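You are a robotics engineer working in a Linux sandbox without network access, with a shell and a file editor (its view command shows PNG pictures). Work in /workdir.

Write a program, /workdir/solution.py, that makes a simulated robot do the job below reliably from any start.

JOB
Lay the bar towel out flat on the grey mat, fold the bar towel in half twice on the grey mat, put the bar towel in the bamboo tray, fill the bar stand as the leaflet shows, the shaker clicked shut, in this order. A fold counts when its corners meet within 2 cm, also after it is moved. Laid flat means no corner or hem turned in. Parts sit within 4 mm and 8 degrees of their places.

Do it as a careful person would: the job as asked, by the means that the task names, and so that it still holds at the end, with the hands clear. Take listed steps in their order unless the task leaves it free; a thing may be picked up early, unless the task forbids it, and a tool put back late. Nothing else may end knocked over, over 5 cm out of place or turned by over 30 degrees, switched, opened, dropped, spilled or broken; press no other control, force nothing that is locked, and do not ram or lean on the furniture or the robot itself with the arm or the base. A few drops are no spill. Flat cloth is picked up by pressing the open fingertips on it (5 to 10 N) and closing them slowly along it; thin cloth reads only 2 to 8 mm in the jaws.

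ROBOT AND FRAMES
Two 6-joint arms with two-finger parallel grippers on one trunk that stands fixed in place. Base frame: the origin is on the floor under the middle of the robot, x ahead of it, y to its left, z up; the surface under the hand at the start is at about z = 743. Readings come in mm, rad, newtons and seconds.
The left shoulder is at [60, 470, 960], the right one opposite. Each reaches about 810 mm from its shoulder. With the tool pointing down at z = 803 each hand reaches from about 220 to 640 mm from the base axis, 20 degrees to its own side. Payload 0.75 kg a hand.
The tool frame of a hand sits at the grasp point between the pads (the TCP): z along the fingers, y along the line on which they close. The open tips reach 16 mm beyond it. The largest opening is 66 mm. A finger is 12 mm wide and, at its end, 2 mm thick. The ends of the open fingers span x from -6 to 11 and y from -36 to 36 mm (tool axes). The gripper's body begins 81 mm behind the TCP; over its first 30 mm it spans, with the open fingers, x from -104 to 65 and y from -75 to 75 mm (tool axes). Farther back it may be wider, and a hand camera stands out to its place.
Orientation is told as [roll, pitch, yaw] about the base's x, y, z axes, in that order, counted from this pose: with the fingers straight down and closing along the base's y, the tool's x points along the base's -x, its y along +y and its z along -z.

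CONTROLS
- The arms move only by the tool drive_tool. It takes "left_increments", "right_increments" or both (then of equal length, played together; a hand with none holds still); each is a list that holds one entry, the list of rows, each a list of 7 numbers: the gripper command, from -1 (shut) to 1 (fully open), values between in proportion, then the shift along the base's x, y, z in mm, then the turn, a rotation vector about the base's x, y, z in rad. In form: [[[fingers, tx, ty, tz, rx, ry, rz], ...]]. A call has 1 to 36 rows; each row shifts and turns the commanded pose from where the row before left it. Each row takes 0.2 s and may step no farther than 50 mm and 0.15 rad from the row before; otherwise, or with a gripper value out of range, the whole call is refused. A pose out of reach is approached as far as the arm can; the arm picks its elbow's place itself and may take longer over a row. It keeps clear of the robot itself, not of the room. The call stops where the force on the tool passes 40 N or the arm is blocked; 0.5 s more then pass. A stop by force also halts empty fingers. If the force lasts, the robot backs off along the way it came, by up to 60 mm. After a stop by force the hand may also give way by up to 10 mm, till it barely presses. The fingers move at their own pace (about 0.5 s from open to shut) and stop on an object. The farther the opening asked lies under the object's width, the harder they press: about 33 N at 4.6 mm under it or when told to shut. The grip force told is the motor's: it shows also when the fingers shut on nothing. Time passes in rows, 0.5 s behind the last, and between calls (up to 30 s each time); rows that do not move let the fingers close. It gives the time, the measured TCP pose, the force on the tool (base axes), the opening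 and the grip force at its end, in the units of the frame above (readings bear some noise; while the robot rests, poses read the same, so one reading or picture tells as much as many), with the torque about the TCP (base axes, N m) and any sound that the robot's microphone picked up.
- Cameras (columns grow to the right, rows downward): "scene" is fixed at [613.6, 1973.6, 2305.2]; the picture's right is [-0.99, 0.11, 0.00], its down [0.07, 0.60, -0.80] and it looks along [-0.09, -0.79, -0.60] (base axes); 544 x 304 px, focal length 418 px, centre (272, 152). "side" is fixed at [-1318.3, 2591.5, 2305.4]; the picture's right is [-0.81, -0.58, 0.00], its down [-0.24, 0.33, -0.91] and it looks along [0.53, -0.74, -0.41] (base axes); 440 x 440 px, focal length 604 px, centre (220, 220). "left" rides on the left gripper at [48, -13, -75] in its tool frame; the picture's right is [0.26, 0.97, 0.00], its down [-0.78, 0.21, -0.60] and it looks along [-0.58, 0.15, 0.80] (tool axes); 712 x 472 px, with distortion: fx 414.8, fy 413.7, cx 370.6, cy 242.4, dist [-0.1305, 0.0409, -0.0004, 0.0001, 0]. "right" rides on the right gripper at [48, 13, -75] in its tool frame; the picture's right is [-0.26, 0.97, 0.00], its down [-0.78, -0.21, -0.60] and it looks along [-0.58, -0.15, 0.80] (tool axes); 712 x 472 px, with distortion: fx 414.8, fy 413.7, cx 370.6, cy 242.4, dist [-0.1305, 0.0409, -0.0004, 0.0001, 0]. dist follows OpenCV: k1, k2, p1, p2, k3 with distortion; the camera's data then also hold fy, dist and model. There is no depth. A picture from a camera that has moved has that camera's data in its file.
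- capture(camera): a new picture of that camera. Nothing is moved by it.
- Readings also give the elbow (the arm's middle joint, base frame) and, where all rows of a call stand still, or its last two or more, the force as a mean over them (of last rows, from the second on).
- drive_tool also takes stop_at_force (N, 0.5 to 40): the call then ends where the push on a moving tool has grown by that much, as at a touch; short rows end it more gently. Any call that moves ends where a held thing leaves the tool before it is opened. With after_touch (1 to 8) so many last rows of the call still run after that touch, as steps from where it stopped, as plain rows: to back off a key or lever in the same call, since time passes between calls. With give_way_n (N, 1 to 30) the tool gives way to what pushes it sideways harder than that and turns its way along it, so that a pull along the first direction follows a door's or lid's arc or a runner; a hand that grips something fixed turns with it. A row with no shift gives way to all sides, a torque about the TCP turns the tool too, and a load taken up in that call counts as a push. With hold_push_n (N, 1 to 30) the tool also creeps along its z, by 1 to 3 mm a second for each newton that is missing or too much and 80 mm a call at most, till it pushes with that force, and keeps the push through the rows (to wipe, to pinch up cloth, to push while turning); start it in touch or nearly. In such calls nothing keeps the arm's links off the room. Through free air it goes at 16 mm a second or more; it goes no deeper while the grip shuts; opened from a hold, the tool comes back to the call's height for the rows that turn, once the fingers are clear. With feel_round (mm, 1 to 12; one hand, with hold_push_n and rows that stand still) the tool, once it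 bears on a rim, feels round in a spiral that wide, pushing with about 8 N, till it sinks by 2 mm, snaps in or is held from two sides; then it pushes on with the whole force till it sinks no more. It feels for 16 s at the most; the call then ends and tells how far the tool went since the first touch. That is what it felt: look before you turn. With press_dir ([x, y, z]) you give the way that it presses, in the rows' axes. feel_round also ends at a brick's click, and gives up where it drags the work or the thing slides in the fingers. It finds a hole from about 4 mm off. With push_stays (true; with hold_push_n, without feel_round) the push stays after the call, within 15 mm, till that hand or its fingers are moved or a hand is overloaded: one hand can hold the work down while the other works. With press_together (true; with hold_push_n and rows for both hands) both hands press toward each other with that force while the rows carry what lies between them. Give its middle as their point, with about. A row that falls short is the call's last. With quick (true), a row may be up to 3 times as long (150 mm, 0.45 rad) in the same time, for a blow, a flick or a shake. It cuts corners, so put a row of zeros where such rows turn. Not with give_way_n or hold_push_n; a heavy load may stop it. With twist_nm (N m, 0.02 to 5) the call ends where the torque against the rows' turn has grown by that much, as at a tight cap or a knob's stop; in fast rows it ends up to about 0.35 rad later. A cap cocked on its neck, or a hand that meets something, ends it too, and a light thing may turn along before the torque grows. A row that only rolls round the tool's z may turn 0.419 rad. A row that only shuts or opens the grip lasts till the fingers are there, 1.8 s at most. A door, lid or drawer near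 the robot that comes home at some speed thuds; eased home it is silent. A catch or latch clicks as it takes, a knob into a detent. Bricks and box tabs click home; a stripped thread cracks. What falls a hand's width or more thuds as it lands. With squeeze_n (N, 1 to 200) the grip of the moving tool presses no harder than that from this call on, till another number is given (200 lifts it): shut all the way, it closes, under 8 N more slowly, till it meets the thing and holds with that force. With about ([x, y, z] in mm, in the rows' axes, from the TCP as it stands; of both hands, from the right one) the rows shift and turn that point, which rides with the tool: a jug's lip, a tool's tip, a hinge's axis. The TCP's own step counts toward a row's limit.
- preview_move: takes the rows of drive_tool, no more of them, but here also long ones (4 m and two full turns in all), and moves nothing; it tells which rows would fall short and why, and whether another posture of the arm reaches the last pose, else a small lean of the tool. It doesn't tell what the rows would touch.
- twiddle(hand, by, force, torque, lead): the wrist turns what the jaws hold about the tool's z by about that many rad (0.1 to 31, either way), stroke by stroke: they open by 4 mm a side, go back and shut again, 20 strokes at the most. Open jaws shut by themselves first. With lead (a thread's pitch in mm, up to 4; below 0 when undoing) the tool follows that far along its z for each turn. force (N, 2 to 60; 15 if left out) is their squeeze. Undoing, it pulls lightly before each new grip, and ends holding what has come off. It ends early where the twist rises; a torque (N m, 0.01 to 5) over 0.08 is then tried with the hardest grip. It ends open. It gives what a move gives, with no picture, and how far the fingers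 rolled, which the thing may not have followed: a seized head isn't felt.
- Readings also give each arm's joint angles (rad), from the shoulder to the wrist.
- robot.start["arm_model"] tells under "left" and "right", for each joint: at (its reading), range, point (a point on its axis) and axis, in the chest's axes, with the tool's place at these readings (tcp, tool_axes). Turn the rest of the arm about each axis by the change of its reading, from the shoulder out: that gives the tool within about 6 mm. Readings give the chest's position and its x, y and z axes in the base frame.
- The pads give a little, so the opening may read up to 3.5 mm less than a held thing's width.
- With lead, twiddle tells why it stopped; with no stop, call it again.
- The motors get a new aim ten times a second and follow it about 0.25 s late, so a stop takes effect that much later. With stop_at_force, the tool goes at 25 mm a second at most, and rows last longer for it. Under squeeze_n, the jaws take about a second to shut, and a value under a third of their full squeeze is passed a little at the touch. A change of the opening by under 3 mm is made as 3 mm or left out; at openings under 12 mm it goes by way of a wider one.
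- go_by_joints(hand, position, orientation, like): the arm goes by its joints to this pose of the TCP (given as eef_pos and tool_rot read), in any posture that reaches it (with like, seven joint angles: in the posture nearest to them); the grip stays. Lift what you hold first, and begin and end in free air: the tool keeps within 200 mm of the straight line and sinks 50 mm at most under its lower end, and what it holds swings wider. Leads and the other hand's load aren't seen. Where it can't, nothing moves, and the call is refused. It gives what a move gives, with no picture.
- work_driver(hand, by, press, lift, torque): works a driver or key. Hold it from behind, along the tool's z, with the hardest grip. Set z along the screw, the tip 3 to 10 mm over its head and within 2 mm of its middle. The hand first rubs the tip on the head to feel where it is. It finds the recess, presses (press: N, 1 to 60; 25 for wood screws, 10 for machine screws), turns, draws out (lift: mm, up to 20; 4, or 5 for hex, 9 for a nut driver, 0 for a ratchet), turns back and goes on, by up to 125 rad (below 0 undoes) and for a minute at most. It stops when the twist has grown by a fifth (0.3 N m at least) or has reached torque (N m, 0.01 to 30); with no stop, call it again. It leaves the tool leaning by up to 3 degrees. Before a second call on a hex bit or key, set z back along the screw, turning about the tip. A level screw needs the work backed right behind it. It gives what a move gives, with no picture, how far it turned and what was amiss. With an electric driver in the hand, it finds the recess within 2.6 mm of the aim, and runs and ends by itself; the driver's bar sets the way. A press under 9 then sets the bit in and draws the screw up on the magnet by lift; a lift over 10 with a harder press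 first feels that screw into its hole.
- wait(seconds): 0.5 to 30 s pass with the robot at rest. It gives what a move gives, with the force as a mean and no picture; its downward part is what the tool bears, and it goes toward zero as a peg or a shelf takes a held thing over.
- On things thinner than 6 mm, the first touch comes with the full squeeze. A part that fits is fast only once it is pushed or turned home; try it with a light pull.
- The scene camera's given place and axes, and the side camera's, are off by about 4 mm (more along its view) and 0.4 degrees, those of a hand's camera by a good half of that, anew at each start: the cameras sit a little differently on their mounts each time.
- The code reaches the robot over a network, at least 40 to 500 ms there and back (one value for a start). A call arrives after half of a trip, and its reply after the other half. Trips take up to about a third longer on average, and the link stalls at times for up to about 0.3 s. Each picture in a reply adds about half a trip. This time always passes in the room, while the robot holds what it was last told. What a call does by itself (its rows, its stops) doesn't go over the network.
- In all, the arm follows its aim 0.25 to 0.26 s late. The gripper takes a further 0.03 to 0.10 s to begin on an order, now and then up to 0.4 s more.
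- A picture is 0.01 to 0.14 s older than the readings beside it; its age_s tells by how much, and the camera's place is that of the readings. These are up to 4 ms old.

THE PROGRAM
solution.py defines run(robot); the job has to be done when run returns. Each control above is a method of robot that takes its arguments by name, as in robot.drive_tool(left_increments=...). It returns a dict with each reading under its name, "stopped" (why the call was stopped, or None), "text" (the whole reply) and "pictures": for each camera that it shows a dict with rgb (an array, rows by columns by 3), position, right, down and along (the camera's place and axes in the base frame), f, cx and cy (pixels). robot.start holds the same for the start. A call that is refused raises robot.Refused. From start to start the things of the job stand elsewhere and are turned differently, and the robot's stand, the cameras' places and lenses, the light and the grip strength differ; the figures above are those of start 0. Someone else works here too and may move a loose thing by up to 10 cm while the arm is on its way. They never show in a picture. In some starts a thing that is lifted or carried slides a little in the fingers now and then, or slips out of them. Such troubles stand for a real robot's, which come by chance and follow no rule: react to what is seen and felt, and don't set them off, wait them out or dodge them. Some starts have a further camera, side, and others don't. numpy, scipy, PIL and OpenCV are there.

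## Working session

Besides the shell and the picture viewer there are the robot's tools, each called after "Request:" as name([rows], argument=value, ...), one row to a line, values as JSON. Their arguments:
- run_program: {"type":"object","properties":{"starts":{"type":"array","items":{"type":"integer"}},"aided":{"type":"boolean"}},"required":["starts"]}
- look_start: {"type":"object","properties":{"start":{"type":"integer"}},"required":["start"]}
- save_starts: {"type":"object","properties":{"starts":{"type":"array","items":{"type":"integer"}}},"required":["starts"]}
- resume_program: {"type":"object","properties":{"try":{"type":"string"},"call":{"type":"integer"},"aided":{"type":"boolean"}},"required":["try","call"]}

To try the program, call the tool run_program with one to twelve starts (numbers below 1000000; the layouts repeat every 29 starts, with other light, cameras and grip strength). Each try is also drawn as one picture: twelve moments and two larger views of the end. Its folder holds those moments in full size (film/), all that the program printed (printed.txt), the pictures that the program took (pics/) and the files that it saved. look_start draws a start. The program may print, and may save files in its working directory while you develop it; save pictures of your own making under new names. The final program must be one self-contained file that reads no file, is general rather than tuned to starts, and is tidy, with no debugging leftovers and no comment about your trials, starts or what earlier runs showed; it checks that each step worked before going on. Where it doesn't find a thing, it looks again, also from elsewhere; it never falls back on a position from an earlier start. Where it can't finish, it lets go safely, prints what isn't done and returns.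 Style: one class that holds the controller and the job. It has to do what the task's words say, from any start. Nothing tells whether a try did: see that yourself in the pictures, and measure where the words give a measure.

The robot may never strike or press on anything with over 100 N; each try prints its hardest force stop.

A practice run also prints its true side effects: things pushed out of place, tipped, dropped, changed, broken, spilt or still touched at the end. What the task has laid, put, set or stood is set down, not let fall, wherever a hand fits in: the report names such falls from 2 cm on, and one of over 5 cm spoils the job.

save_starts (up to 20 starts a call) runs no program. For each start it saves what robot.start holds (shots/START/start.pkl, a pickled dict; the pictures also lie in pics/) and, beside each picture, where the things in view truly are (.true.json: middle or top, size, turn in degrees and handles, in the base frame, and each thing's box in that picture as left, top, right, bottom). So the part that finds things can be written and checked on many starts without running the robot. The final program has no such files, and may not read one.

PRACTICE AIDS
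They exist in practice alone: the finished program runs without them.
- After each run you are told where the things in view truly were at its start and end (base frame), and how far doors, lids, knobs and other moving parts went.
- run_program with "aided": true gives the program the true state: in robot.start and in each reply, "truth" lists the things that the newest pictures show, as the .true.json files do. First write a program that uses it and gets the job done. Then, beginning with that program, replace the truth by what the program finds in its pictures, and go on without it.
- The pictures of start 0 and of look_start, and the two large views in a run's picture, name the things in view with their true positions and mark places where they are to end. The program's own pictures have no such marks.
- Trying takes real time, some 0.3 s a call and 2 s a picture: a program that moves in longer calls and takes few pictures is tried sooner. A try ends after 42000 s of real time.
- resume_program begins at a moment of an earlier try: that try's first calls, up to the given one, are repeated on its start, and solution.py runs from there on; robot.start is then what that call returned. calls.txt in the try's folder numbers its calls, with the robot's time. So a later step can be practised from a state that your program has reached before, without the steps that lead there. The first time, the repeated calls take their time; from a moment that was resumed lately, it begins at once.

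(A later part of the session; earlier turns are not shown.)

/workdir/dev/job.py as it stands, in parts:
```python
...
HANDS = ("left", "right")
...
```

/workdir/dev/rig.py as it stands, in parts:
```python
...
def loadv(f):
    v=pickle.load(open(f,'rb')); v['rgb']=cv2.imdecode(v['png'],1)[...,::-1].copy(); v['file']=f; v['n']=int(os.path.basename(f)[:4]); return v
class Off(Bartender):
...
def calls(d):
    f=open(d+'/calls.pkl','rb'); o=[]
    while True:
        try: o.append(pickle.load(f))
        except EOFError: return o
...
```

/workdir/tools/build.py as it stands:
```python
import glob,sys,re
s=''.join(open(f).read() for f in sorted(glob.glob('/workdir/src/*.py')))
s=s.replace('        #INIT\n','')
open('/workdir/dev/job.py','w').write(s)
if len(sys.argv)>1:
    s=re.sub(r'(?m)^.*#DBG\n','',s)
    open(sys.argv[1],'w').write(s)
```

```bash
cd /workdir && cat src/60_bar.py; cat tools/ed.py; cat tools/lg.py; cat tools/pp.py; ls tools dev; sed -n 1,60p dev/ex.py
```

```text
    # ------------------------------------------------------------------ filling the stand

    def room(self, points, skip=()):
        """How far points stay from the robot's beam, the tray's rim and the bar things, also while they rise.

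        The low rim needs only half as much room as the rest.
        """
        gaps = [np.maximum(points[:, 0] - BEAM_X, points[:, 2] - BEAM_Z).min()]
        if self.tray is not None:
            beside = np.abs((np.abs((points - self.tray[0]) @ self.tray[1])[:, :2] - TRAY_HALF - 3).max(1)) - 3
            gaps.append(2 * np.maximum(beside, points[:, 2] - TRAY_RIM_Z).min())
        if self.stand is not None:
            local = (points - self.stand[:3]) @ turn(self.stand[3] * UP)
            gaps.append(np.c_[np.abs(local[:, :2]) - STAND_HALF, local[:, 2]].max(1).min())
        for name, foot in self.parts.items():
            if name not in skip:
                local = points - foot
                gaps.append((np.c_[local[:, 2], norm(local[:, :2])][:, None] - PROFILES[name]).max(2).min())
        return min(gaps)

    def seat(self, name):
        """Where a part's foot belongs."""
        if name in SITS_ON:
            top = self.parts[SITS_ON[name]] + PROFILES[SITS_ON[name]][-1, 0] * UP
        else:
            top = self.stand[:3] + HOLES[name][0] * compass(self.stand[3])
        return top - GRIPS[name][1] * UP

    def route(self, name, lean, first, last):
        """Poses that carry a part, clear of the others, from over its place to over its seat."""
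        foot, seat = self.parts[name], self.seat(name)
        asides = wrap(last - self.outward("left", seat)), wrap(first - self.outward("left", foot))
        position, rotation = grip_pose(name, 0, 0, lean)
        shape = np.r_[hand_shape(grip_width(name)), (ring(-10, PROFILES[name][:, 1].max())[0] - position) @ rotation]
        level, stations = seat[2] + GRIPS[name][1] + 25, []
        for place, aside in zip(np.linspace(seat, foot, 20), np.linspace(*asides, 20)):
            stations.append([place, self.outward("left", place) + aside])
            while self.room(placed(self.aloft("left", *grip_pose(name, at_height(place, level), stations[-1][1], lean)),
                                   shape), [name]) < 14:
                level += 10
            for station in stations[-2:]:
                station[0] = at_height(station[0], level)
        return [self.aloft("left", *grip_pose(name, place, heading, lean)) for place, heading in stations[::-1]]

    def plan_move(self, name, twist=None):
        """The lean and the two headings of a grip that best clears the other parts; it may have to turn the part."""
        hand = hand_shape(min(grip_width(name) + 16, FULL_OPENING))
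        shaker = ["tin", "dome", "cap"] if name in SITS_ON else [name]

        def merit(place, heading, lean, skip):
            pose = grip_pose(name, place, heading, lean)
            postures = [self.reach("left", raised(pose, rise)) for rise in (-10, 30, 70)]
            if any(joints is None or abs(joints[5]) > 2.8 for joints in postures) or np.ptp(postures, axis=0).max() > 1:
                return -np.inf
            room, stretch = self.room(placed(pose, hand), skip), norm(placed(pose, -200 * UP) - self.shoulder("left"))
            return (min(room, 14) + min(room, 30) / 8 - max(stretch - 560, 0) / 10
                    - wrap(heading - self.outward("left", place)) ** 2 / 2)

        plans = []
        headings = np.radians(np.arange(0, 360, 10))
        for lean in np.arange(0.0, 0.75, 0.1):
            taking = np.array([merit(self.parts[name], heading - (twist or 0), lean, [name]) for heading in headings])
            for i, heading in enumerate(headings):
                first = taking.argmax() if twist is None else i
                total = taking[first] + merit(self.seat(name), heading, lean, shaker) - 8 * lean
                plans.append((total, lean, headings[first] - (twist or 0), heading))
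        total, *plan = max(plans)
        self.say('plan', name, total, np.degrees(plan))  #DBG
        if total == -np.inf:
            raise Trouble(f"the {name} cannot be brought to its place")
        return plan

    def look_over(self, place, heading, lean):
        """A picture from the empty left hand, over a place and higher than all the parts."""
        self.opening["left"] = FULL_OPENING
        self.swing({"left": self.aloft("left", at_height(place, OVER_BAR_Z), attitude(heading, lean))})
        return self.look("left")

    def look_down_at(self, target, heading, lean):
        return self.look_over(target - (30 + (OVER_BAR_Z - target[2]) * np.tan(lean)) * compass(heading), heading, lean)

    def check_part(self, name, view):
        foot, quality = self.fit_part([view], name, self.parts[name])
        self.say('check', name, foot - self.parts[name], quality, self.off(name, foot), self.tr(name).get('tilt'))  #DBG
        if quality < GOOD_FIT:
            raise Trouble(f"the {name} is not where it should be")
        self.parts[name] = foot

    def check_stand(self, name, heading, lean):
        """Find the stand's exact place, with the hand held as it will work at a part's seat. Tells the view."""
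        for aside, lean in ((0, lean), (1.2, 0.1), (-1.2, 0.1)):
            view = self.look_down_at(at_height(self.seat(name), STAND_Z), heading + aside, lean)
            stand, quality = self.fit_stand([view], self.stand)
            self.say('stand', (stand - self.stand) * [1, 1, 1, 100], stand[2], quality)  #DBG
            if quality > GOOD_FIT:
                break
        else:
            raise Trouble("the stand is not where it was")
        for seated in self.seated:
            self.parts[seated] = self.parts[seated] + (stand - self.stand)[:3]
        self.stand = stand
        return view

    def label_turn(self):
        """Look at the bottle from all round. Tells how far to turn it for its label to face the stand's front."""
        headings = self.outward("left", self.parts["bottle"]) + np.array([-2.3, -0.9, 0.9, 2.3])
        views = [self.look_over(self.parts["bottle"] - 150 * compass(heading), heading, 0.25) for heading in headings]
        self.say('label', np.degrees(wrap(self.see_label(views) - self.mat_yaw - np.radians(self.tr('bottle')['yaw'] - 90))))  #DBG
        return wrap(self.stand[3] - np.pi / 2 - self.see_label(views))

    def levers(self, point):
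        """How a point of the left tool moves with each joint."""
        position, rotation, points, axes = self.chain("left", self.joints("left"))
        return np.cross(axes, position + rotation @ point - points)

    def lower(self, point, target, gate, least):
        """Lower a point of the left tool toward a target till something bears it, or it is at the least height.

        Waist and wrist, which have little play, keep it over the target, with most care at the height of the gate.
        Tells the height that is left.
        """
        for _ in range(40):
            miss = target - placed(self.pose("left"), point)
            self.say('   lower', -miss, 0, self.force('left'))  #DBG
            if self.force("left")[2] > TOUCH_FORCE or -miss[2] < least + 1:
                break
            drop = np.clip((-miss[2] - gate) / 3, 3.5, 10)
            if 0 < -miss[2] - gate < 7 and norm(miss[:2]) > 0.9:
                drop = 1.5
            joints = self.reach("left", raised(self.pose("left"), -drop), self.joints("left"))
            if joints is None:
                raise Trouble("the left hand is at the end of its reach")
            joints += np.linalg.pinv(self.levers(point)[:, :2].T * [1, 0, 0, 0, 1, 0]) @ (0.7 * miss[:2])
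            if self.follow({"left": [joints]}):
                raise Trouble("the left hand was stopped on its way down")
        return -miss[2]

    def holds_part(self):
        return self.gap("left") > self.opening["left"] + 2

    def take_part(self, name, heading, lean):
        """Grip a part after a last look at it, and note its pose in the tool frame."""
        self.check_part(name, self.look_down_at(self.parts[name] + GRIPS[name][0] / 2 * UP, heading, lean))
        foot, height = self.parts[name], GRIPS[name][0]
        position, rotation = grip_pose(name, foot, heading, lean)
        self.opening["left"] = grip_width(name) + 16
        self.glide({"left": [self.aloft("left", at_height(position, OVER_BAR_Z), rotation), (position + 35 * UP, rotation)]}, 20)
        if self.lower(PAD, foot + height * UP, 0, 0) > 6:
            raise Trouble(f"the fingers did not get down to the {name}")
        self.set_fingers(["left"], grip_width(name) - 10, 5)
        self.say('grip', self.gap('left'), grip_width(name))  #DBG
        if abs(self.gap("left") - grip_width(name)) > 5:
            raise Trouble(f"the fingers missed the {name}")
        position, rotation = self.pose("left")
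        foot = (foot - position) @ rotation
        self.held = foot - [0, (foot + height * rotation[2])[1], 0], rotation.T

    def carry_part(self, name, poses):
        """Lift a part gently, and lead it through poses."""
        for path, step in ((poses[:1], 10), (poses[1:], 25)):
            if self.glide({"left": path}, step) or not self.holds_part():
                raise Trouble(f"the {name} slipped or was stopped on its way")

    def press(self, point, force):
        """Press straight down with a point of the left tool, and let up again."""
        joints, bend = self.joints("left"), -force * self.levers(point)[:, 2] / 1000 * JOINT_GIVE
        slack = np.clip(self.slack["left"] + bend / JOINT_PLAY, -1, 1) - self.slack["left"]
        self.drive({"left": increments([self.aim_of("left", joints + part * bend, self.slack["left"] + part * slack)
                                        for part in (0, 0.25, 0.5, 0.75, 1, 1, 1, 1, 0.5, 0)])})
        self.say('press', force, placed(self.pose('left'), point) - placed(self.true_pose('left', joints), point), self.now['left_contact_force'], self.clicks, self.now['stopped'])  #DBG

    def click_home(self, point):
        """Press ever harder with a point of the left tool till a click is heard. Tells whether it was."""
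        for force in (10, 17, 23, 28, 33):
            if not self.clicks:
                self.press(point, force)
        return self.clicks > 0

    def close_cap(self, heading, lean):
        """Press the cap home with the shut fingertips, as it would slide in a grip."""
        top, rotation, tip = self.parts["cap"] + PROFILES["cap"][-1, 0] * UP, attitude(heading, lean), lowest_tip(lean)
        self.set_fingers(["left"], 0, 3)
        self.glide({"left": [(top + 20 * UP - rotation @ tip, rotation)]}, 10)
        done = abs(self.lower(tip, top, 0, -10)) < 7 and self.click_home(tip)
        self.clear_hand()
        if not done:
            raise Trouble("the cap does not click shut")

    def set_down(self, name, place, depth, rotation):
        """Lower a held part, upright, to a place at some depth under a rim. Tells the height that is left."""
        self.glide({"left": [(place + (depth + 32) * UP - rotation @ self.held[0], rotation)]}, 15)
        self.fit_held(name, place)
        if name != "cap":
            rotation = turn(np.cross(rotation @ self.held[1][:, 2], UP)) @ rotation
        self.glide({"left": [(place + (depth + 20) * UP - rotation @ self.held[0], rotation)]}, 15)
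        return self.lower(self.held[0], place, depth, -12)

    def insert(self, name, rotation):
        """Set a held part into its seat; where it meets the rim, lift it and try a little aside."""
        depth, self.clicks = GRIPS[name][1], 0
        for n, aside in enumerate(((0, 0), (0, 0), (-2, 0), (2, 0), (0, 2), (0, -2))):
            place = self.seat(name) + at_height(rotation[:, :2] @ aside, 0)
            height = self.set_down(name, place, depth, rotation)
            self.say('height', n, height, self.clicks)  #DBG
            if not self.holds_part():
                break
            if height < 6 and (name != "dome" or self.click_home(self.held[0])):
                return
        raise Trouble(f"the {name} did not go into its place")

    def put_back(self, name, route):
        nearest = np.argmin([norm((pose[0] - self.pose("left")[0])[:2]) for pose in route])
        if nearest:
            self.carry_part(name, route[nearest::-1])
        self.set_down(name, self.parts[name], 0, route[0][1])

    def move_part(self, name):
        """Bring a part to its seat, and see that it is there. If it does not go in, it is put back."""
        lean, first, last = self.plan_move(name, self.label_turn() if name == "bottle" else None)
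        view = self.check_stand(name, last, lean)
        if name in SITS_ON:
            self.check_part(SITS_ON[name], view)
        self.take_part(name, first, lean)
        self.mark('held' + name)  #DBG
        route = self.route(name, lean, first, last)
        try:
            self.carry_part(name, route)
            self.insert(name, attitude(last, lean))
        except Trouble:
            if self.holds_part():
                self.put_back(name, route)
            raise
        self.release_part()
        self.parts[name] = self.seat(name)
        if name in HOLES:
            self.check_part(name, self.check_stand(name, last, lean))
            if norm((self.parts[name] - self.seat(name))[:2]) > 10:
                raise Trouble(f"the {name} does not sit in its hole")
        elif not self.clicks:
            self.close_cap(last, lean)
        self.seated.append(name)

    def clear_hand(self):
        """Raise the left hand over all the parts."""
        position, rotation = self.pose("left")
        if position[2] < OVER_BAR_Z - 10:
            self.glide({"left": [self.aloft("left", at_height(position, OVER_BAR_Z), rotation)]}, 15)

    def release_part(self):
        self.set_fingers(["left"], min(self.gap("left") + 16 + 10 * (not self.holds_part()), FULL_OPENING), 4)
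        self.clear_hand()
        self.swing({"right": self.resting_pose("right")})

    def fill_stand(self):
        for _ in range(8):
            missing = self.survey_bar()
            try:
                for name in list(GRIPS)[len(self.seated):]:
                    if name in missing or "stand" in missing:
                        raise Trouble(f"the {' and the '.join(missing)} cannot be found")
                    self.move_part(name)
                return
            except Trouble as trouble:
                self.say('Trouble:', trouble, self.now['stopped'], self.pose('left')[0])  #DBG
                reason = trouble
                self.release_part()
        raise reason
class F:
    def __init__(s,p): s.p='/workdir/src/'+p; s.s=open(s.p).read()
    def rep(s,a,b,new):
        i=s.s.index(a); j=s.s.index(b,i+1) if b else len(s.s); s.s=s.s[:i]+new+s.s[j:]; return s.save()
    def sub(s,a,new):
        assert a in s.s,a
        s.s=s.s.replace(a,new); return s.save()
    def save(s): open(s.p,'w').write(s.s); return s
# lg.py RUN start [from] [to]: compact log
import sys,re
for s in sys.argv[2].split(','):
  print('==',s); o=[]
  for l in open(f'/workdir/runs/{sys.argv[1]}_start{s}/out.txt'):
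    l=re.sub(r'np\.float\d+','',l.rstrip()); m=re.match(r'\[(\d+)\] +(.*)',l)
    if not m:
        if 'Trouble:' in l or 'Error' in l: o.append('\n'+l)
        continue
    n,t=int(m[1]),m[2]
    if n<int((sys.argv+[0,0])[3] or 66) or n>int((sys.argv+[0,0])[4] or 9999) or t.startswith(('down','Traceback','tray ')): continue
    t=re.sub(r'(\d\.\d\d)\d+',r'\1',t); t=re.sub(r"[{}'():]",'',t); t=re.sub(r'\.(?!\d)|\.0\b','',t)
    if t.startswith('TRUE'): t='T '+t[5:].replace('], [','|').replace(', ',' ').strip('[').replace(']]',';')
    if t.startswith('MARK'): t='*'+t.split()[1]
    if t.startswith('taut'): t=' '.join(t.split()[:4])
    t=re.sub(r' +',' ',t).strip()
    if o and o[-1]==' '+t: continue
    o.append(' '+t if t.startswith(('T ','pinch','flat?')) else f'\n{n} {t}' if not t.startswith(('*','take','taut','hem')) else f' {n}:{t}')
  print(''.join(o).strip())
# pp.py cols width run_startS:n[,n..] ...
import sys; sys.path[:0]=['/workdir/dev','/workdir/tools']
from rig import *; from mont import mont
ims=[];L=[]
for a in sys.argv[3:]:
    r,ns=a.split(':'); r=r.replace('_','_start')
    for n in ns.split(','):
        for f in glob.glob(f'/workdir/runs/{r}/v/{int(n):04d}*'):
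            ims.append(loadv(f)['rgb'][::-1,::-1,::-1].copy()); L.append(f.split('start')[1][:-4])
mont(ims,'/workdir/view/a.jpg',int(sys.argv[1]),int(sys.argv[2]),L)
dev:
__pycache__
b0.py
bar1.py
bar2.py
bench.py
dry.py
ex.py
full.py
job.py
rig.py
tray1.py
tray2.py
v0.py
variants.txt

tools:
anyc.py
anyc2.py
bar.py
bsum.sh
build.py
capst.py
ch.py
cp.py
cset.py
dryall.py
ed.py
ends.py
ev.py
f2.py
f2b.py
flat.py
heads.py
inh.py
kinks.py
lab.py
lag.py
last.sh
lay.py
lays.py
lg.py
log.sh
mont.py
moved.py
ortho.py
pics.py
pin.py
plan.py
pp.py
pq.py
show.sh
sk.py
sl.sh
sum.py
tc.py
tg.py
tips.py
topc.py
trm.py
tw.py
ways.py
from rig import *
def go(main,state=None):
    def run(robot):
        b=Rig(robot,state(robot) if callable(state) else state)
        try: main(b)
        except Exception: b.say(traceback.format_exc()[-700:])
        b.mark('end')
    return run
def st(run,name):
    def f(robot):
        s=int(re.search(r'start(\d+)',os.getcwd()).group(1))
        return sorted(glob.glob(f'/workdir/runs/{run}_start{s}/state_*_{name}.pkl'))[-1]
    return f
def overview(b,hands=HANDS):
    g={}
    for h in hands:
        R=attitude(-SIDE[h]*1.57,0.0)
        p=b.mat+[-70,SIDE[h]*310,340]
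        while b.reach(h,(p,R)) is None: p=p+[0,SIDE[h]*8,-3]
        g[h]=(p,R)
    b.opening={h:66 for h in HANDS}
    b.swing(g)
    vs=[b.see_towel(b.look(h)) for h in hands]; b.tw(); return vs
def tc(b): return b.corners()
def down(b,h,p,heading=None):
    heading=b.outward(h,p) if heading is None else heading
    q,R=b.touch_pose(h,at_height(p,744),heading)
    b.swing({h:(q+60*UP,R)}); b.glide({h:[(q+4*UP,R)]},25)
def hold(b,h,p,n=14):
    b.opening[h]=40; down(b,h,p); b.drive({h:np.zeros((4,6))},hold_push_n=n,press_dir=[0,0,-1],push_stays=True)
def wipe(b,h,p,q,n=2,w=0):
    b.opening[h]=w; down(b,h,p); b.drive({h:np.zeros((3,6))},hold_push_n=n,press_dir=[0,0,-1])
    e,R=b.touch_pose(h,at_height(q,b.tip(h)[2]),b.outward(h,q))
    b.glide({h:[(e,R)]},15,hold_push_n=n,press_dir=[0,0,-1]); b.say('wiped',b.tip(h)-q,b.force(h)); b.shift([h],50*UP)
def spread(b,hands,w,n=4):
    ramp=np.r_[[0]*4,np.arange(8,w,8),w,w]
    b.drive({h:np.zeros((len(ramp),6)) for h in hands},{h:ramp for h in hands},hold_push_n=n,press_dir=[0,0,-1])
def closeups(b,idx):
    cs=tc(b)
    for h,i in idx: b.look_at(h,cs[i],b.outward(h,cs[i]),200)
def runno(): return int(re.search(r'runs/(\d+)',os.getcwd()).group(1))
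def sv(b,n):
    views,pts=b.survey_mat(); m,a,s=rectangle(pts); b.say('RECT',n,m-b.mat,bearing(a[:,0]),s,len(pts)); b.mark(n); return views,m,a,s
def peek(b,h,target,heading,d=300):
    v=b.look_at(h,target,heading,d); b.tw(); return v
def edge_pinch(b,h,edge,inward,bite=36,w=50,roll=0.05,push=8,layers=2):
    side=np.sign(inward[1]); heading=bearing(inward)-side*np.pi/2
    point=at_height(edge+(bite-w/2)*inward,744.5)
    p,R=b.touch_pose(h,point,heading); T=turn(roll*np.cross(inward,UP))
    b.come_down({h:(point+T@(p-point),T@R)},w)
    ramp=np.r_[[w]*4,np.arange(w-8,2,-8),0,0]
    rows=np.outer(-np.diff(ramp,prepend=w)/2,np.r_[inward,0,0,0])
    if b.drive({h:rows},{h:ramp},hold_push_n=push,press_dir=[0,0,-1]): b.say('resend'); b.set_fingers([h],0,3)
    b.say('edge',b.gap(h),b.tip(h)-edge)
def tipped(b,h,tip,rot):
    axis=np.cross(compass(b.outward(h,tip)),UP)*[1,0.0,1]
    for t in np.arange(0,1.2,0.04):
        R=turn(t*unit(axis))@rot; p=tip-R@TIP
        if b.reach(h,(p+10*UP,R)) is not None and b.reach(h,(p,R)) is not None: return p,R
def flip(b,m,a,end=148):
```

```bash
cd /workdir && cat > /tmp/a.py <<'E'
import sys; sys.path[:0]=['/workdir/dev']
from rig import *
L=[]
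for d in sorted(glob.glob('runs/081_*')):
    C=calls(d)
    for a,b,c in zip(C,C[1:],C[2:]):
        if 'hold_push_n' in a[2] and not a[3]['stopped']:
            for h in HANDS:
                if h+'_increments' in a[2]:
                    L.append((round(b[3][h+'_eef_pos'][2]-a[3][h+'_eef_pos'][2]),a[3][h+'_finger_gap'],b[3][h+'_finger_gap'],d[-2:],a[0],h[0]))
L.sort(); print(len(L)); print(L[:30]); print(np.percentile([l[0] for l in L],[10,25,50,75,90]))
b=Off('runs/081_start70')
v=loadv(glob.glob('runs/081_start70/v/0229*')[0]); print(v['eye'],v['axes'][:,2],b.mat, v['joints'].round(2).tolist())
for c in calls('runs/081_start70'):
    if 222<c[0]<231: print(c[0],[k for k in c[2]],c[3]['left_eef_pos'],c[3]['left_joint angles'],c[3]['right_eef_pos'],c[3]['stopped'])
E
python3 tools/build.py; python3 /tmp/a.py; python3 tools/lg.py 081 70 205 235
```

```text
124
[(0, 1.4, 1.2, '67', 89, 'l'), (0, 1.8, 1.8, '70', 469, 'l'), (0, 2.0, 2.0, '71', 97, 'l'), (0, 2.2, 2.2, '68', 246, 'r'), (0, 2.6, 2.6, '59', 76, 'r'), (0, 3.2, 2.9, '71', 221, 'r'), (0, 3.4, 3.4, '62', 361, 'r'), (0, 3.5, 2.0, '72', 90, 'l'), (0, 3.5, 2.1, '70', 410, 'l'), (0, 8.1, 7.4, '58', 96, 'l'), (1, 1.6, 1.6, '61', 89, 'l'), (1, 2.1, 2.1, '67', 392, 'l'), (1, 2.6, 2.2, '73', 124, 'l'), (1, 2.9, 2.6, '61', 76, 'r'), (1, 3.0, 3.0, '67', 76, 'r'), (1, 3.1, 3.1, '72', 76, 'r'), (2, 1.8, 1.8, '67', 406, 'r'), (2, 1.8, 1.8, '70', 188, 'r'), (2, 1.9, 1.7, '62', 103, 'r'), (2, 1.9, 1.9, '62', 89, 'l'), (2, 1.9, 1.9, '73', 279, 'r'), (2, 2.3, 2.3, '70', 506, 'r'), (2, 2.5, 2.5, '71', 124, 'r'), (2, 3.7, 3.0, '70', 350, 'r'), (2, 4.3, 4.1, '68', 567, 'r'), (2, 6.7, 2.9, '62', 222, 'r'), (2, 8.5, 0.0, '71', 137, 'l'), (3, 2.3, 2.1, '70', 499, 'l'), (3, 2.6, 2.6, '58', 76, 'r'), (3, 2.8, 2.8, '70', 76, 'r')]
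[ 1.  3.  9. 14. 16.]
[354.6  32.8 927.6] [ 0.6 -0.8  0.1] [413.7  21.4 743. ] [0.96, 0.49, 1.65, -1.43, -0.01, 1.2]
223 ['right_increments'] [374.6, -96.3, 853.3] [0.995, 0.735, 0.0, 1.482, -1.358, -0.23, 1.171] [388.6, -157.8, 792.6] None
224 ['left_increments'] [375.8, -97.6, 855.2] [0.995, 0.735, 0.0, 1.478, -1.326, -0.23, 1.143] [388.6, -157.8, 792.6] None
225 ['left_increments'] [363.7, -53.1, 901.9] [0.967, 0.524, 0.0, 1.682, -1.429, -0.241, 1.236] [388.6, -157.8, 792.6] None
226 ['right_increments'] [363.4, -52.6, 901.7] [0.967, 0.524, 0.0, 1.684, -1.431, -0.241, 1.236] [373.7, -169.3, 769.5] None
227 ['right_increments'] [363.5, -52.6, 901.7] [0.967, 0.524, 0.0, 1.684, -1.431, -0.241, 1.236] [370.7, -163.3, 767.1] None
228 ['left_increments'] [411.1, -36.3, 930.2] [0.962, 0.489, 0.0, 1.646, -1.428, -0.007, 1.196] [370.7, -163.3, 767.1] None
230 ['left_increments'] [324.9, 331.2, 1004.4] [0.456, -0.225, 0.0, 2.005, 0.042, 1.29, -0.293] [370.7, -163.3, 767.1] None
== 70
flat? [77, 81, 83, 85] 2 205:*flat pinch left 2.5, right 2.1 213:*f1 T 10 -208 2|11 -211 4|14 165 4|13 167 3; 0.5 762
219 beside 1.8 [-10.1 26.4 3 ] T 6 -209 1|7 -212 3|14 164 4|13 167 3; 0.34 851
222 slid [ 4.7 -5.4 -59.3] T 6 -209 1|7 -212 2|14 164 4|13 167 3; 0.34 852
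230 Trouble towel the corners of the folded towel do not meet
```

```bash
cd /workdir && grep -E '^22[5-9] ' runs/081_start70/moves.txt | cut -c1-600; grep -l short runs/0[678]*/moves.txt | wc -l; grep -h short runs/081*/moves.txt | cut -c1-420 | head -20
```

```text
225 drive_tool {} t 420.2 real 5 ('l', 4, [363.7, -53.1, 901.9], [2.8, -4.3, -3.1], 29.9)  
226 drive_tool {} t 422.3 real 8 ('r', 7, [373.7, -169.3, 769.5], [2.1, 1.4, 5.8], 2.3)  
227 drive_tool {} t 426.4 real 14 ('r', 17, [370.7, -163.3, 767.1], [0.8, 3.3, 6.4], 2.3)  
228 drive_tool {} t 427.8 real 5 ('l', 19, [411.1, -36.3, 930.2], [0.3, -0.1, -1.3], 65.8)  ["left hand out of reach, approached as far as the arm can: row 3 (row 3: the arm can't take that pose from this posture; short by 9.0 mm and 0.035 rad)"]
23
145 drive_tool {} t 277.4 real 5 ('l', 5, [334.5, 95.0, 1116.9], [-4.5, 6.4, -5.2], 24.1)  ['left hand out of reach, approached as far as the arm can: row 3 (row 3: joint 5 at its end (1 is at the shoulder); short by 9.0 mm and 0.0 rad)']
171 drive_tool {} t 329.8 real 3 ('l', 5, [334.6, 94.0, 1116.1], [-4.4, 7.4, -4.5], 24.1)  ['left hand out of reach, approached as far as the arm can: row 3 (row 3: joint 5 at its end (1 is at the shoulder); short by 9.0 mm and 0.0 rad)']
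85 drive_tool {} t 133.7 real 5 ('l', 5, [333.2, 93.9, 1126.0], [-4.7, 6.2, -4.7], 24.1)  ['left hand out of reach, approached as far as the arm can: row 3 (row 3: joint 5 at its end (1 is at the shoulder); short by 4.0 mm and 0.0 rad)']
205 drive_tool {} t 369.1 real 4 ('l', 5, [321.8, 96.4, 1126.0], [-4.7, 6.8, -6.1], 44.9)  ['left hand out of reach, approached as far as the arm can: row 4 (row 4: joint 5 at its end (1 is at the shoulder); short by 10.0 mm and 0.0 rad)']
238 drive_tool {} t 440.6 real 3 ('l', 5, [316.5, 99.9, 1129.6], [-4.1, 6.6, -5.4], 44.9)  ['left hand out of reach, approached as far as the arm can: row 4 (row 4: joint 5 at its end (1 is at the shoulder); short by 6.0 mm and 0.0 rad)']
264 drive_tool {} t 493.6 real 6 ('l', 5, [321.8, 97.5, 1126.2], [-4.1, 7.7, -5.2], 44.6)  ['left hand out of reach, approached as far as the arm can: row 4 (row 4: joint 5 at its end (1 is at the shoulder); short by 12.0 mm and 0.0 rad)']
290 drive_tool {} t 543.4 real 5 ('l', 5, [322.4, 94.7, 1124.1], [-4.2, 7.7, -5.7], 44.6)  ['left hand out of reach, approached as far as the arm can: row 4 (row 4: joint 5 at its end (1 is at the shoulder); short by 13.0 mm and 0.0 rad)']
316 drive_tool {} t 590.7 real 6 ('l', 5, [319.5, 94.9, 1124.6], [-4.8, 6.4, -4.3], 45.1)  ['left hand out of reach, approached as far as the arm can: row 4 (row 4: joint 5 at its end (1 is at the shoulder); short by 12.0 mm and 0.0 rad)']
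344 drive_tool {} t 643.5 real 4 ('l', 5, [321.8, 96.8, 1121.3], [-5.2, 7.1, -5.2], 45.1)  ['left hand out of reach, approached as far as the arm can: row 4 (row 4: joint 5 at its end (1 is at the shoulder); short by 12.0 mm and 0.0 rad)']
370 drive_tool {} t 689.2 real 3 ('l', 5, [322.5, 99.4, 1126.9], [-4.2, 6.9, -5.5], 44.9)  ['left hand out of reach, approached as far as the arm can: row 4 (row 4: joint 5 at its end (1 is at the shoulder); short by 9.0 mm and 0.0 rad)']
396 drive_tool {} t 739.3 real 4 ('l', 5, [323.3, 96.2, 1123.9], [-4.0, 7.0, -4.6], 45.4)  ['left hand out of reach, approached as far as the arm can: row 4 (row 4: joint 5 at its end (1 is at the shoulder); short by 14.0 mm and 0.0 rad)']
205 drive_tool {} t 366.4 real 5 ('l', 5, [343.3, 95.5, 1104.8], [2.1, -3.5, 3.0], 23.9)  ['left hand out of reach, approached as far as the arm can: row 3 (row 3: joint 5 at its end (1 is at the shoulder); short by 15.0 mm and 0.0 rad)']
232 drive_tool {} t 429.4 real 4 ('l', 5, [343.9, 96.1, 1107.6], [-3.0, 4.0, -2.7], 23.7)  ['left hand out of reach, approached as far as the arm can: row 3 (row 3: joint 5 at its end (1 is at the shoulder); short by 14.0 mm and 0.0 rad)']
258 drive_tool {} t 483.4 real 4 ('l', 5, [343.6, 96.6, 1106.3], [-5.1, 7.4, -5.2], 23.9)  ['left hand out of reach, approached as far as the arm can: row 3 (row 3: joint 5 at its end (1 is at the shoulder); short by 14.0 mm and 0.0 rad)']
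284 drive_tool {} t 528.6 real 5 ('l', 5, [342.6, 95.3, 1106.6], [-3.9, 6.1, -3.7], 23.9)  ['left hand out of reach, approached as far as the arm can: row 3 (row 3: joint 5 at its end (1 is at the shoulder); short by 16.0 mm and 0.0 rad)']
310 drive_tool {} t 575.0 real 11 ('l', 5, [343.5, 96.5, 1106.6], [-4.4, 7.4, -5.3], 23.7)  ['left hand out of reach, approached as far as the arm can: row 3 (row 3: joint 5 at its end (1 is at the shoulder); short by 15.0 mm and 0.0 rad)']
336 drive_tool {} t 639.3 real 7 ('l', 5, [343.2, 94.2, 1104.6], [-3.9, 7.0, -4.8], 23.7)  ['left hand out of reach, approached as far as the arm can: row 3 (row 3: joint 5 at its end (1 is at the shoulder); short by 16.0 mm and 0.0 rad)']
362 drive_tool {} t 682.2 real 3 ('l', 5, [344.0, 96.0, 1107.8], [-2.0, 1.4, -0.4], 23.9)  ['left hand out of reach, approached as far as the arm can: row 3 (row 3: joint 5 at its end (1 is at the shoulder); short by 15.0 mm and 0.0 rad)']
92 drive_tool {} t 146.5 real 5 ('l', 5, [329.4, 85.5, 1124.6], [-4.0, 5.9, -3.9], 44.7)  ['left hand out of reach, approached as far as the arm can: row 4 (row 4: joint 5 at its end (1 is at the shoulder); short by 15.0 mm and 0.0 rad)']
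118 drive_tool {} t 196.0 real 5 ('l', 5, [332.1, 85.8, 1123.3], [-3.4, 4.7, -3.9], 45.2)  ['left hand out of reach, approached as far as the arm can: row 4 (row 4: joint 5 at its end (1 is at the shoulder); short by 15.0 mm and 0.0 rad)']
```

```bash
cd /workdir && grep short runs/06[78]*/moves.txt runs/081*/moves.txt | grep -v "('l', 5, \[3[1-4].\.., [ 01]*[0-9][0-9]\.., 11" | sed -e 's/runs.//; s/.moves.txt//; s/drive_tool//; s/hand out of reach, approached as far as the arm can//; s/(1 is at the shoulder)//' | cut -c1-290 | head -40
```

```text
067_start33:140  {} t 282.7 real 10 ('l', 15, [396.8, -19.3, 892.5], [-2.1, 3.6, 1.5], 47.6)  ["left : row 12 (row 12: the arm can't take that pose from this posture; short by 6.0 mm and 0.035 rad)"]
067_start37:79  {} t 114.3 real 17 ('r', 22, [550.5, -456.1, 1144.2], [2.5, 1.1, -0.8], 4.3)  ['right : row 22 (row 22: the arm is stretched; short by 14.0 mm and 0.087 rad)']
067_start37:167  {} t 285.8 real 3 ('l', 5, [477.7, 158.0, 1112.0], [1.3, -1.4, 1.7], 23.9)  ['left : row 3 (row 3: the arm is stretched; short by 8.0 mm and 0.0 rad)']
067_start37:192  {} t 333.2 real 3 ('r', 3, [447.1, 28.2, 1136.0], [1.6, 1.2, -2.1], 2.2)  ['right : row 3 (row 3: the arm is stretched; short by 20.0 mm and 0.14 rad)']
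067_start39:146  {} t 298.3 real 10 ('l', 2, [305.5, 116.1, 767.0], [0.2, -0.9, 1.6], 11.2) ('r', 2, [305.4, -203.4, 773.3], [0.3, 0.5, 0.2], 10.1)  ["right : row 1 (row 1: the arm can't take that pose from this posture; short by 0.0 mm and 0.052 rad)"]
067_start41:86  {} t 136.2 real 6 ('l', 5, [309.1, 87.7, 1126.4], [-4.9, 7.8, -5.0], 44.9)  ['left : row 4 (row 4: joint 5 at its end ; short by 15.0 mm and 0.0 rad)']
067_start41:113  {} t 187.2 real 4 ('l', 5, [308.1, 87.6, 1126.0], [-3.9, 7.2, -5.8], 44.9)  ['left : row 4 (row 4: joint 5 at its end ; short by 15.0 mm and 0.0 rad)']
067_start41:141  {} t 236.6 real 4 ('l', 5, [308.3, 87.8, 1122.4], [-4.5, 6.4, -4.6], 44.7)  ['left : row 4 (row 4: joint 5 at its end ; short by 14.0 mm and 0.0 rad)']
068_start63:154  {} t 253.6 real 1 ('l', 5, [528.0, 170.5, 953.2], [-1.5, 0.4, -0.3], 24.0)  ['left : row 3 (row 3: the arm is stretched; short by 13.0 mm and 0.0 rad)']
068_start63:173  {} t 278.0 real 1 ('l', 5, [527.4, 173.1, 958.7], [-2.6, 2.3, 0.9], 23.6)  ['left : row 3 (row 3: the arm is stretched; short by 8.0 mm and 0.0 rad)']
068_start69:173  {} t 348.7 real 4 ('r', 15, [419.1, -61.0, 1011.6], [1.2, 1.6, 1.4], 2.7)  ['right : row 1 (row 1: joint 3 at its end ; short by 18.0 mm and 0.0 rad)']
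068_start69:182  {} t 367.6 real 3 ('r', 15, [416.1, -51.0, 1017.3], [4.6, 6.0, 3.6], 2.7)  ['right : row 1 (row 1: joint 3 at its end ; short by 20.0 mm and 0.0 rad)']
068_start69:183  {} t 368.6 real 3 ('r', 7, [416.1, -51.0, 1017.3], [3.2, 5.1, 4.1], 2.7)  ['right : row 1 (row 1: joint 3 at its end ; short by 17.0 mm and 0.017 rad)']
068_start69:185  {} t 371.9 real 1 ('r', 5, [416.5, -50.1, 1007.8], [0.5, 0.6, -1.6], 19.5)  ['right : row 1 (row 1: the arm is stretched; short by 6.0 mm and 0.0 rad)']
081_start70:216  {} t 405.4 real 10 ('l', 15, [406.6, 1.0, 901.4], [-1.2, 3.3, 1.9], 47.6)  ["left : row 12 (row 12: the arm can't take that pose from this posture; short by 16.0 mm and 0.07 rad)"]
081_start70:228  {} t 427.8 real 5 ('l', 19, [411.1, -36.3, 930.2], [0.3, -0.1, -1.3], 65.8)  ["left : row 3 (row 3: the arm can't take that pose from this posture; short by 9.0 mm and 0.035 rad)"]
081_start70:333  {} t 631.7 real 3 ('l', 5, [307.2, 92.1, 1129.4], [-3.7, 7.1, -4.0], 44.6)  ['left : row 4 (row 4: joint 5 at its end ; short by 8.0 mm and 0.0 rad)']
081_start71:151  {} t 272.7 real 6 ('l', 5, [392.0, 112.8, 1141.7], [-1.3, 1.8, -0.8], 65.5)  ['left : row 5 (row 5: joint 5 at its end ; short by 12.0 mm and 0.0 rad)']
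081_start71:204  {} t 385.0 real 6 ('l', 5, [456.0, 73.8, 941.8], [-3.7, 3.2, -0.9], 24.5)  ['left : row 3 (row 3: the arm is stretched; short by 5.0 mm and 0.0 rad)']
```

```bash
cd /workdir && python3 tools/lg.py 081 73 66 320 | cut -c1-260; grep -E '^(29[6-9]|30[0-4]) ' runs/081_start73/moves.txt | cut -c1-250
```

```text
== 73
67 RECT [186 182] 66 T 211 -477 -2|280 -420 -2|257 -367 -1|111 -497 -2; 0.2 808
72 any corner 0.86 pinch right 2.6
83 end len 407.67 score 0.84 95 T -30 -10 9|9 130 3|-33 -74 1|-30 -286 97; 0.52 841 85:take left 0.86 pinch left 2.6 92:taut 371.68 372 False
97 flap 1 [ 1.3 -1.2] T 88 8 36|-123 154 37|83 -134 1|-152 -232 -2; 0.53 780 97:*W 99:take right 0.87 pinch right 1.9 106:taut 339.39 340 False 109:*laid
112 RECT [271 371] 6 T 144 190 9|-130 186 3|-125 -186 1|150 -184 3; 0.99 752 flat? [85, 83, 83, 82] 3 120:*flat pinch left 2.2, right 1.9 128:*f1 T 24 179 8|15 182 2|18 -193 1|15 -194 4; 0.5 762
134 beside 1.9 [-8.6 25.6 3.6] T 24 178 8|15 182 2|12 -195 1|7 -194 5; 0.36 850
137 slid [ 4.4 -5.8 -58.9] T 24 178 8|15 182 2|12 -195 1|8 -194 3; 0.36 853
145 RECT [139 269] 7 T 22 172 9|16 176 2|20 -199 13|18 -197 14; 0.5 785
145 held 63.56 45.72 2.2 T 22 172 9|16 176 2|20 -199 13|18 -197 14; 0.5 785
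150 RECT [139 151] 9 T 22 -3 9|16 1 2|39 -368 40|37 -368 44; 0.48 804
150 left end [-32.4 -54.2 1 ] 0.06 T 22 -3 9|16 1 2|39 -368 40|37 -368 44; 0.48 804
151 flipped [ 1.3 2.3 20.7] 2.2 T 21 -3 9|16 1 2|29 -21 37|27 -21 37; 0.27 797 154:*f2
157 RECT [139 187] 11 T 21 -3 8|16 1 2|30 -12 6|27 -8 5; 0.27 760
157 short [19, 6] pinch right 3.5 T 21 -3 8|16 1 2|30 -12 7|26 -8 5; 0.24 791 170:*tray
176 RECT [137 185] 6 T 5 -286 12|3 -283 5|6 -300 11|5 -299 8; 0.26 770
176 short [21, 10]
176 Trouble towel the top layer of the folded towel falls short
185 RECT [134 218] 11 T 5 -286 12|3 -283 5|6 -300 11|5 -299 8; 0.26 770
190 any corner 0.32 pinch right 3.2
201 end len 347.79 score -0.11 40 T -40 39 3|-49 30 1|-22 -296 98|-22 -290 95; 0.37 849
208 end len 346.84 score -0.17 40 T -26 47 1|-67 43 1|-58 -275 97|-52 -275 94; 0.41 848
208 Trouble the trailing towel does not end in an open corner
218 RECT [128 342] 43 T -26 47 1|-67 43 1|-52 -290 16|-40 -292 4; 0.43 788
223 any corner 0.54 pinch right 6.1
234 end len 283.3 score 0.35 65 T -30 -276 83|-30 -293 120|30 17 2|30 15 19; 0.27 866
234 Trouble the trailing towel does not end in an open corner
244 RECT [ 89 384] 60 T -43 -281 14|-47 -306 35|30 18 2|30 15 19; 0.29 806
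249 any corner -0.21 pinch right 5.1
260 end len 340.36 score 0.77 80 T -18 38 1|-26 62 1|-39 -250 16|-29 -280 98; 0.31 867
260 Trouble the trailing towel does not end in an open corner
270 RECT [113 328] 33 T -18 37 1|-27 61 1|-55 -260 19|-40 -282 30; 0.36 809
275 any corner 0.73 pinch right 1.9
286 end len 356.11 score 0.77 95 T -25 -269 85|-23 -291 89|-49 -20 1|-60 74 1; 0.35 857 288:take left 0.76 pinch left 2.6 295:taut 364.46 372 False
300 flap -1 [-2 -2.9 -7.8 -1.7] T 100 -194 2|138 -249 -1|-68 33 3|120 152 34; 0.48 791 300:*W
300 Trouble the corner of the towels upper flap is hidden
303 Trouble towel the left hand cannot reach [525 72 793]
306 TOWEL FAILED the left hand cannot reach [525 72 793] 306:*bar
315 bar stand 87, tin 74, dome 83, cap 80, jigger 65, bottle 87, muddler 77
315 plan tin 35.5 [ 0 350 350]
317 stand [-1.4 -1.5 -1.3 -0.7] 766.43 1
319 check tin [ 1.2 -0.1 0 ] 0.92 [ 3.1 -1 -0 ] 0
320 lower [-1.1 -0.1 37.3] 0 [-0.1 -0.3 1.9]
296 drive_tool {} t 622.8 real 28 ('l', 33, [523.9, 60.4, 797.5], [-2.8, -0.1, 1.4], 1.9) ('r', 33, [521.1, -299.8, 789.2], [-5.0, 0.4, 0.5], 1.9)  
297 drive_tool {} t 624.3 real 6 ('r', 2, [522.9, -305.1, 789.1], [-1.2, 0.0, 0.7], 19.8)  
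298 drive_tool {} t 626.1 real 6 ('r', 5, [519.8, -306.1, 841.2], [-0.2, -1.0, -2.3], 65.9)  
299 drive_tool {} t 628.5 real 8 ('r', 8, [318.4, -294.6, 1031.0], [3.3, 0.8, 0.8], 65.9)  
301 drive_tool {} t 630.6 real 5 ('r', 2, [316.9, -295.4, 1031.6], [2.2, 2.0, 1.3], 19.8)  
302 drive_tool {} t 632.4 real 5 ('r', 5, [316.1, -295.0, 1100.1], [-1.0, -0.8, -2.7], 65.9)  
303 drive_tool {} t 634.9 real 8 ('r', 8, [339.2, -340.3, 1007.6], [3.7, 2.1, 0.7], 65.9)  
304 drive_tool {} t 636.3 real 5 ('r', 2, [339.5, -340.5, 1007.5], [4.2, 1.3, 1.0], 19.8)  
```

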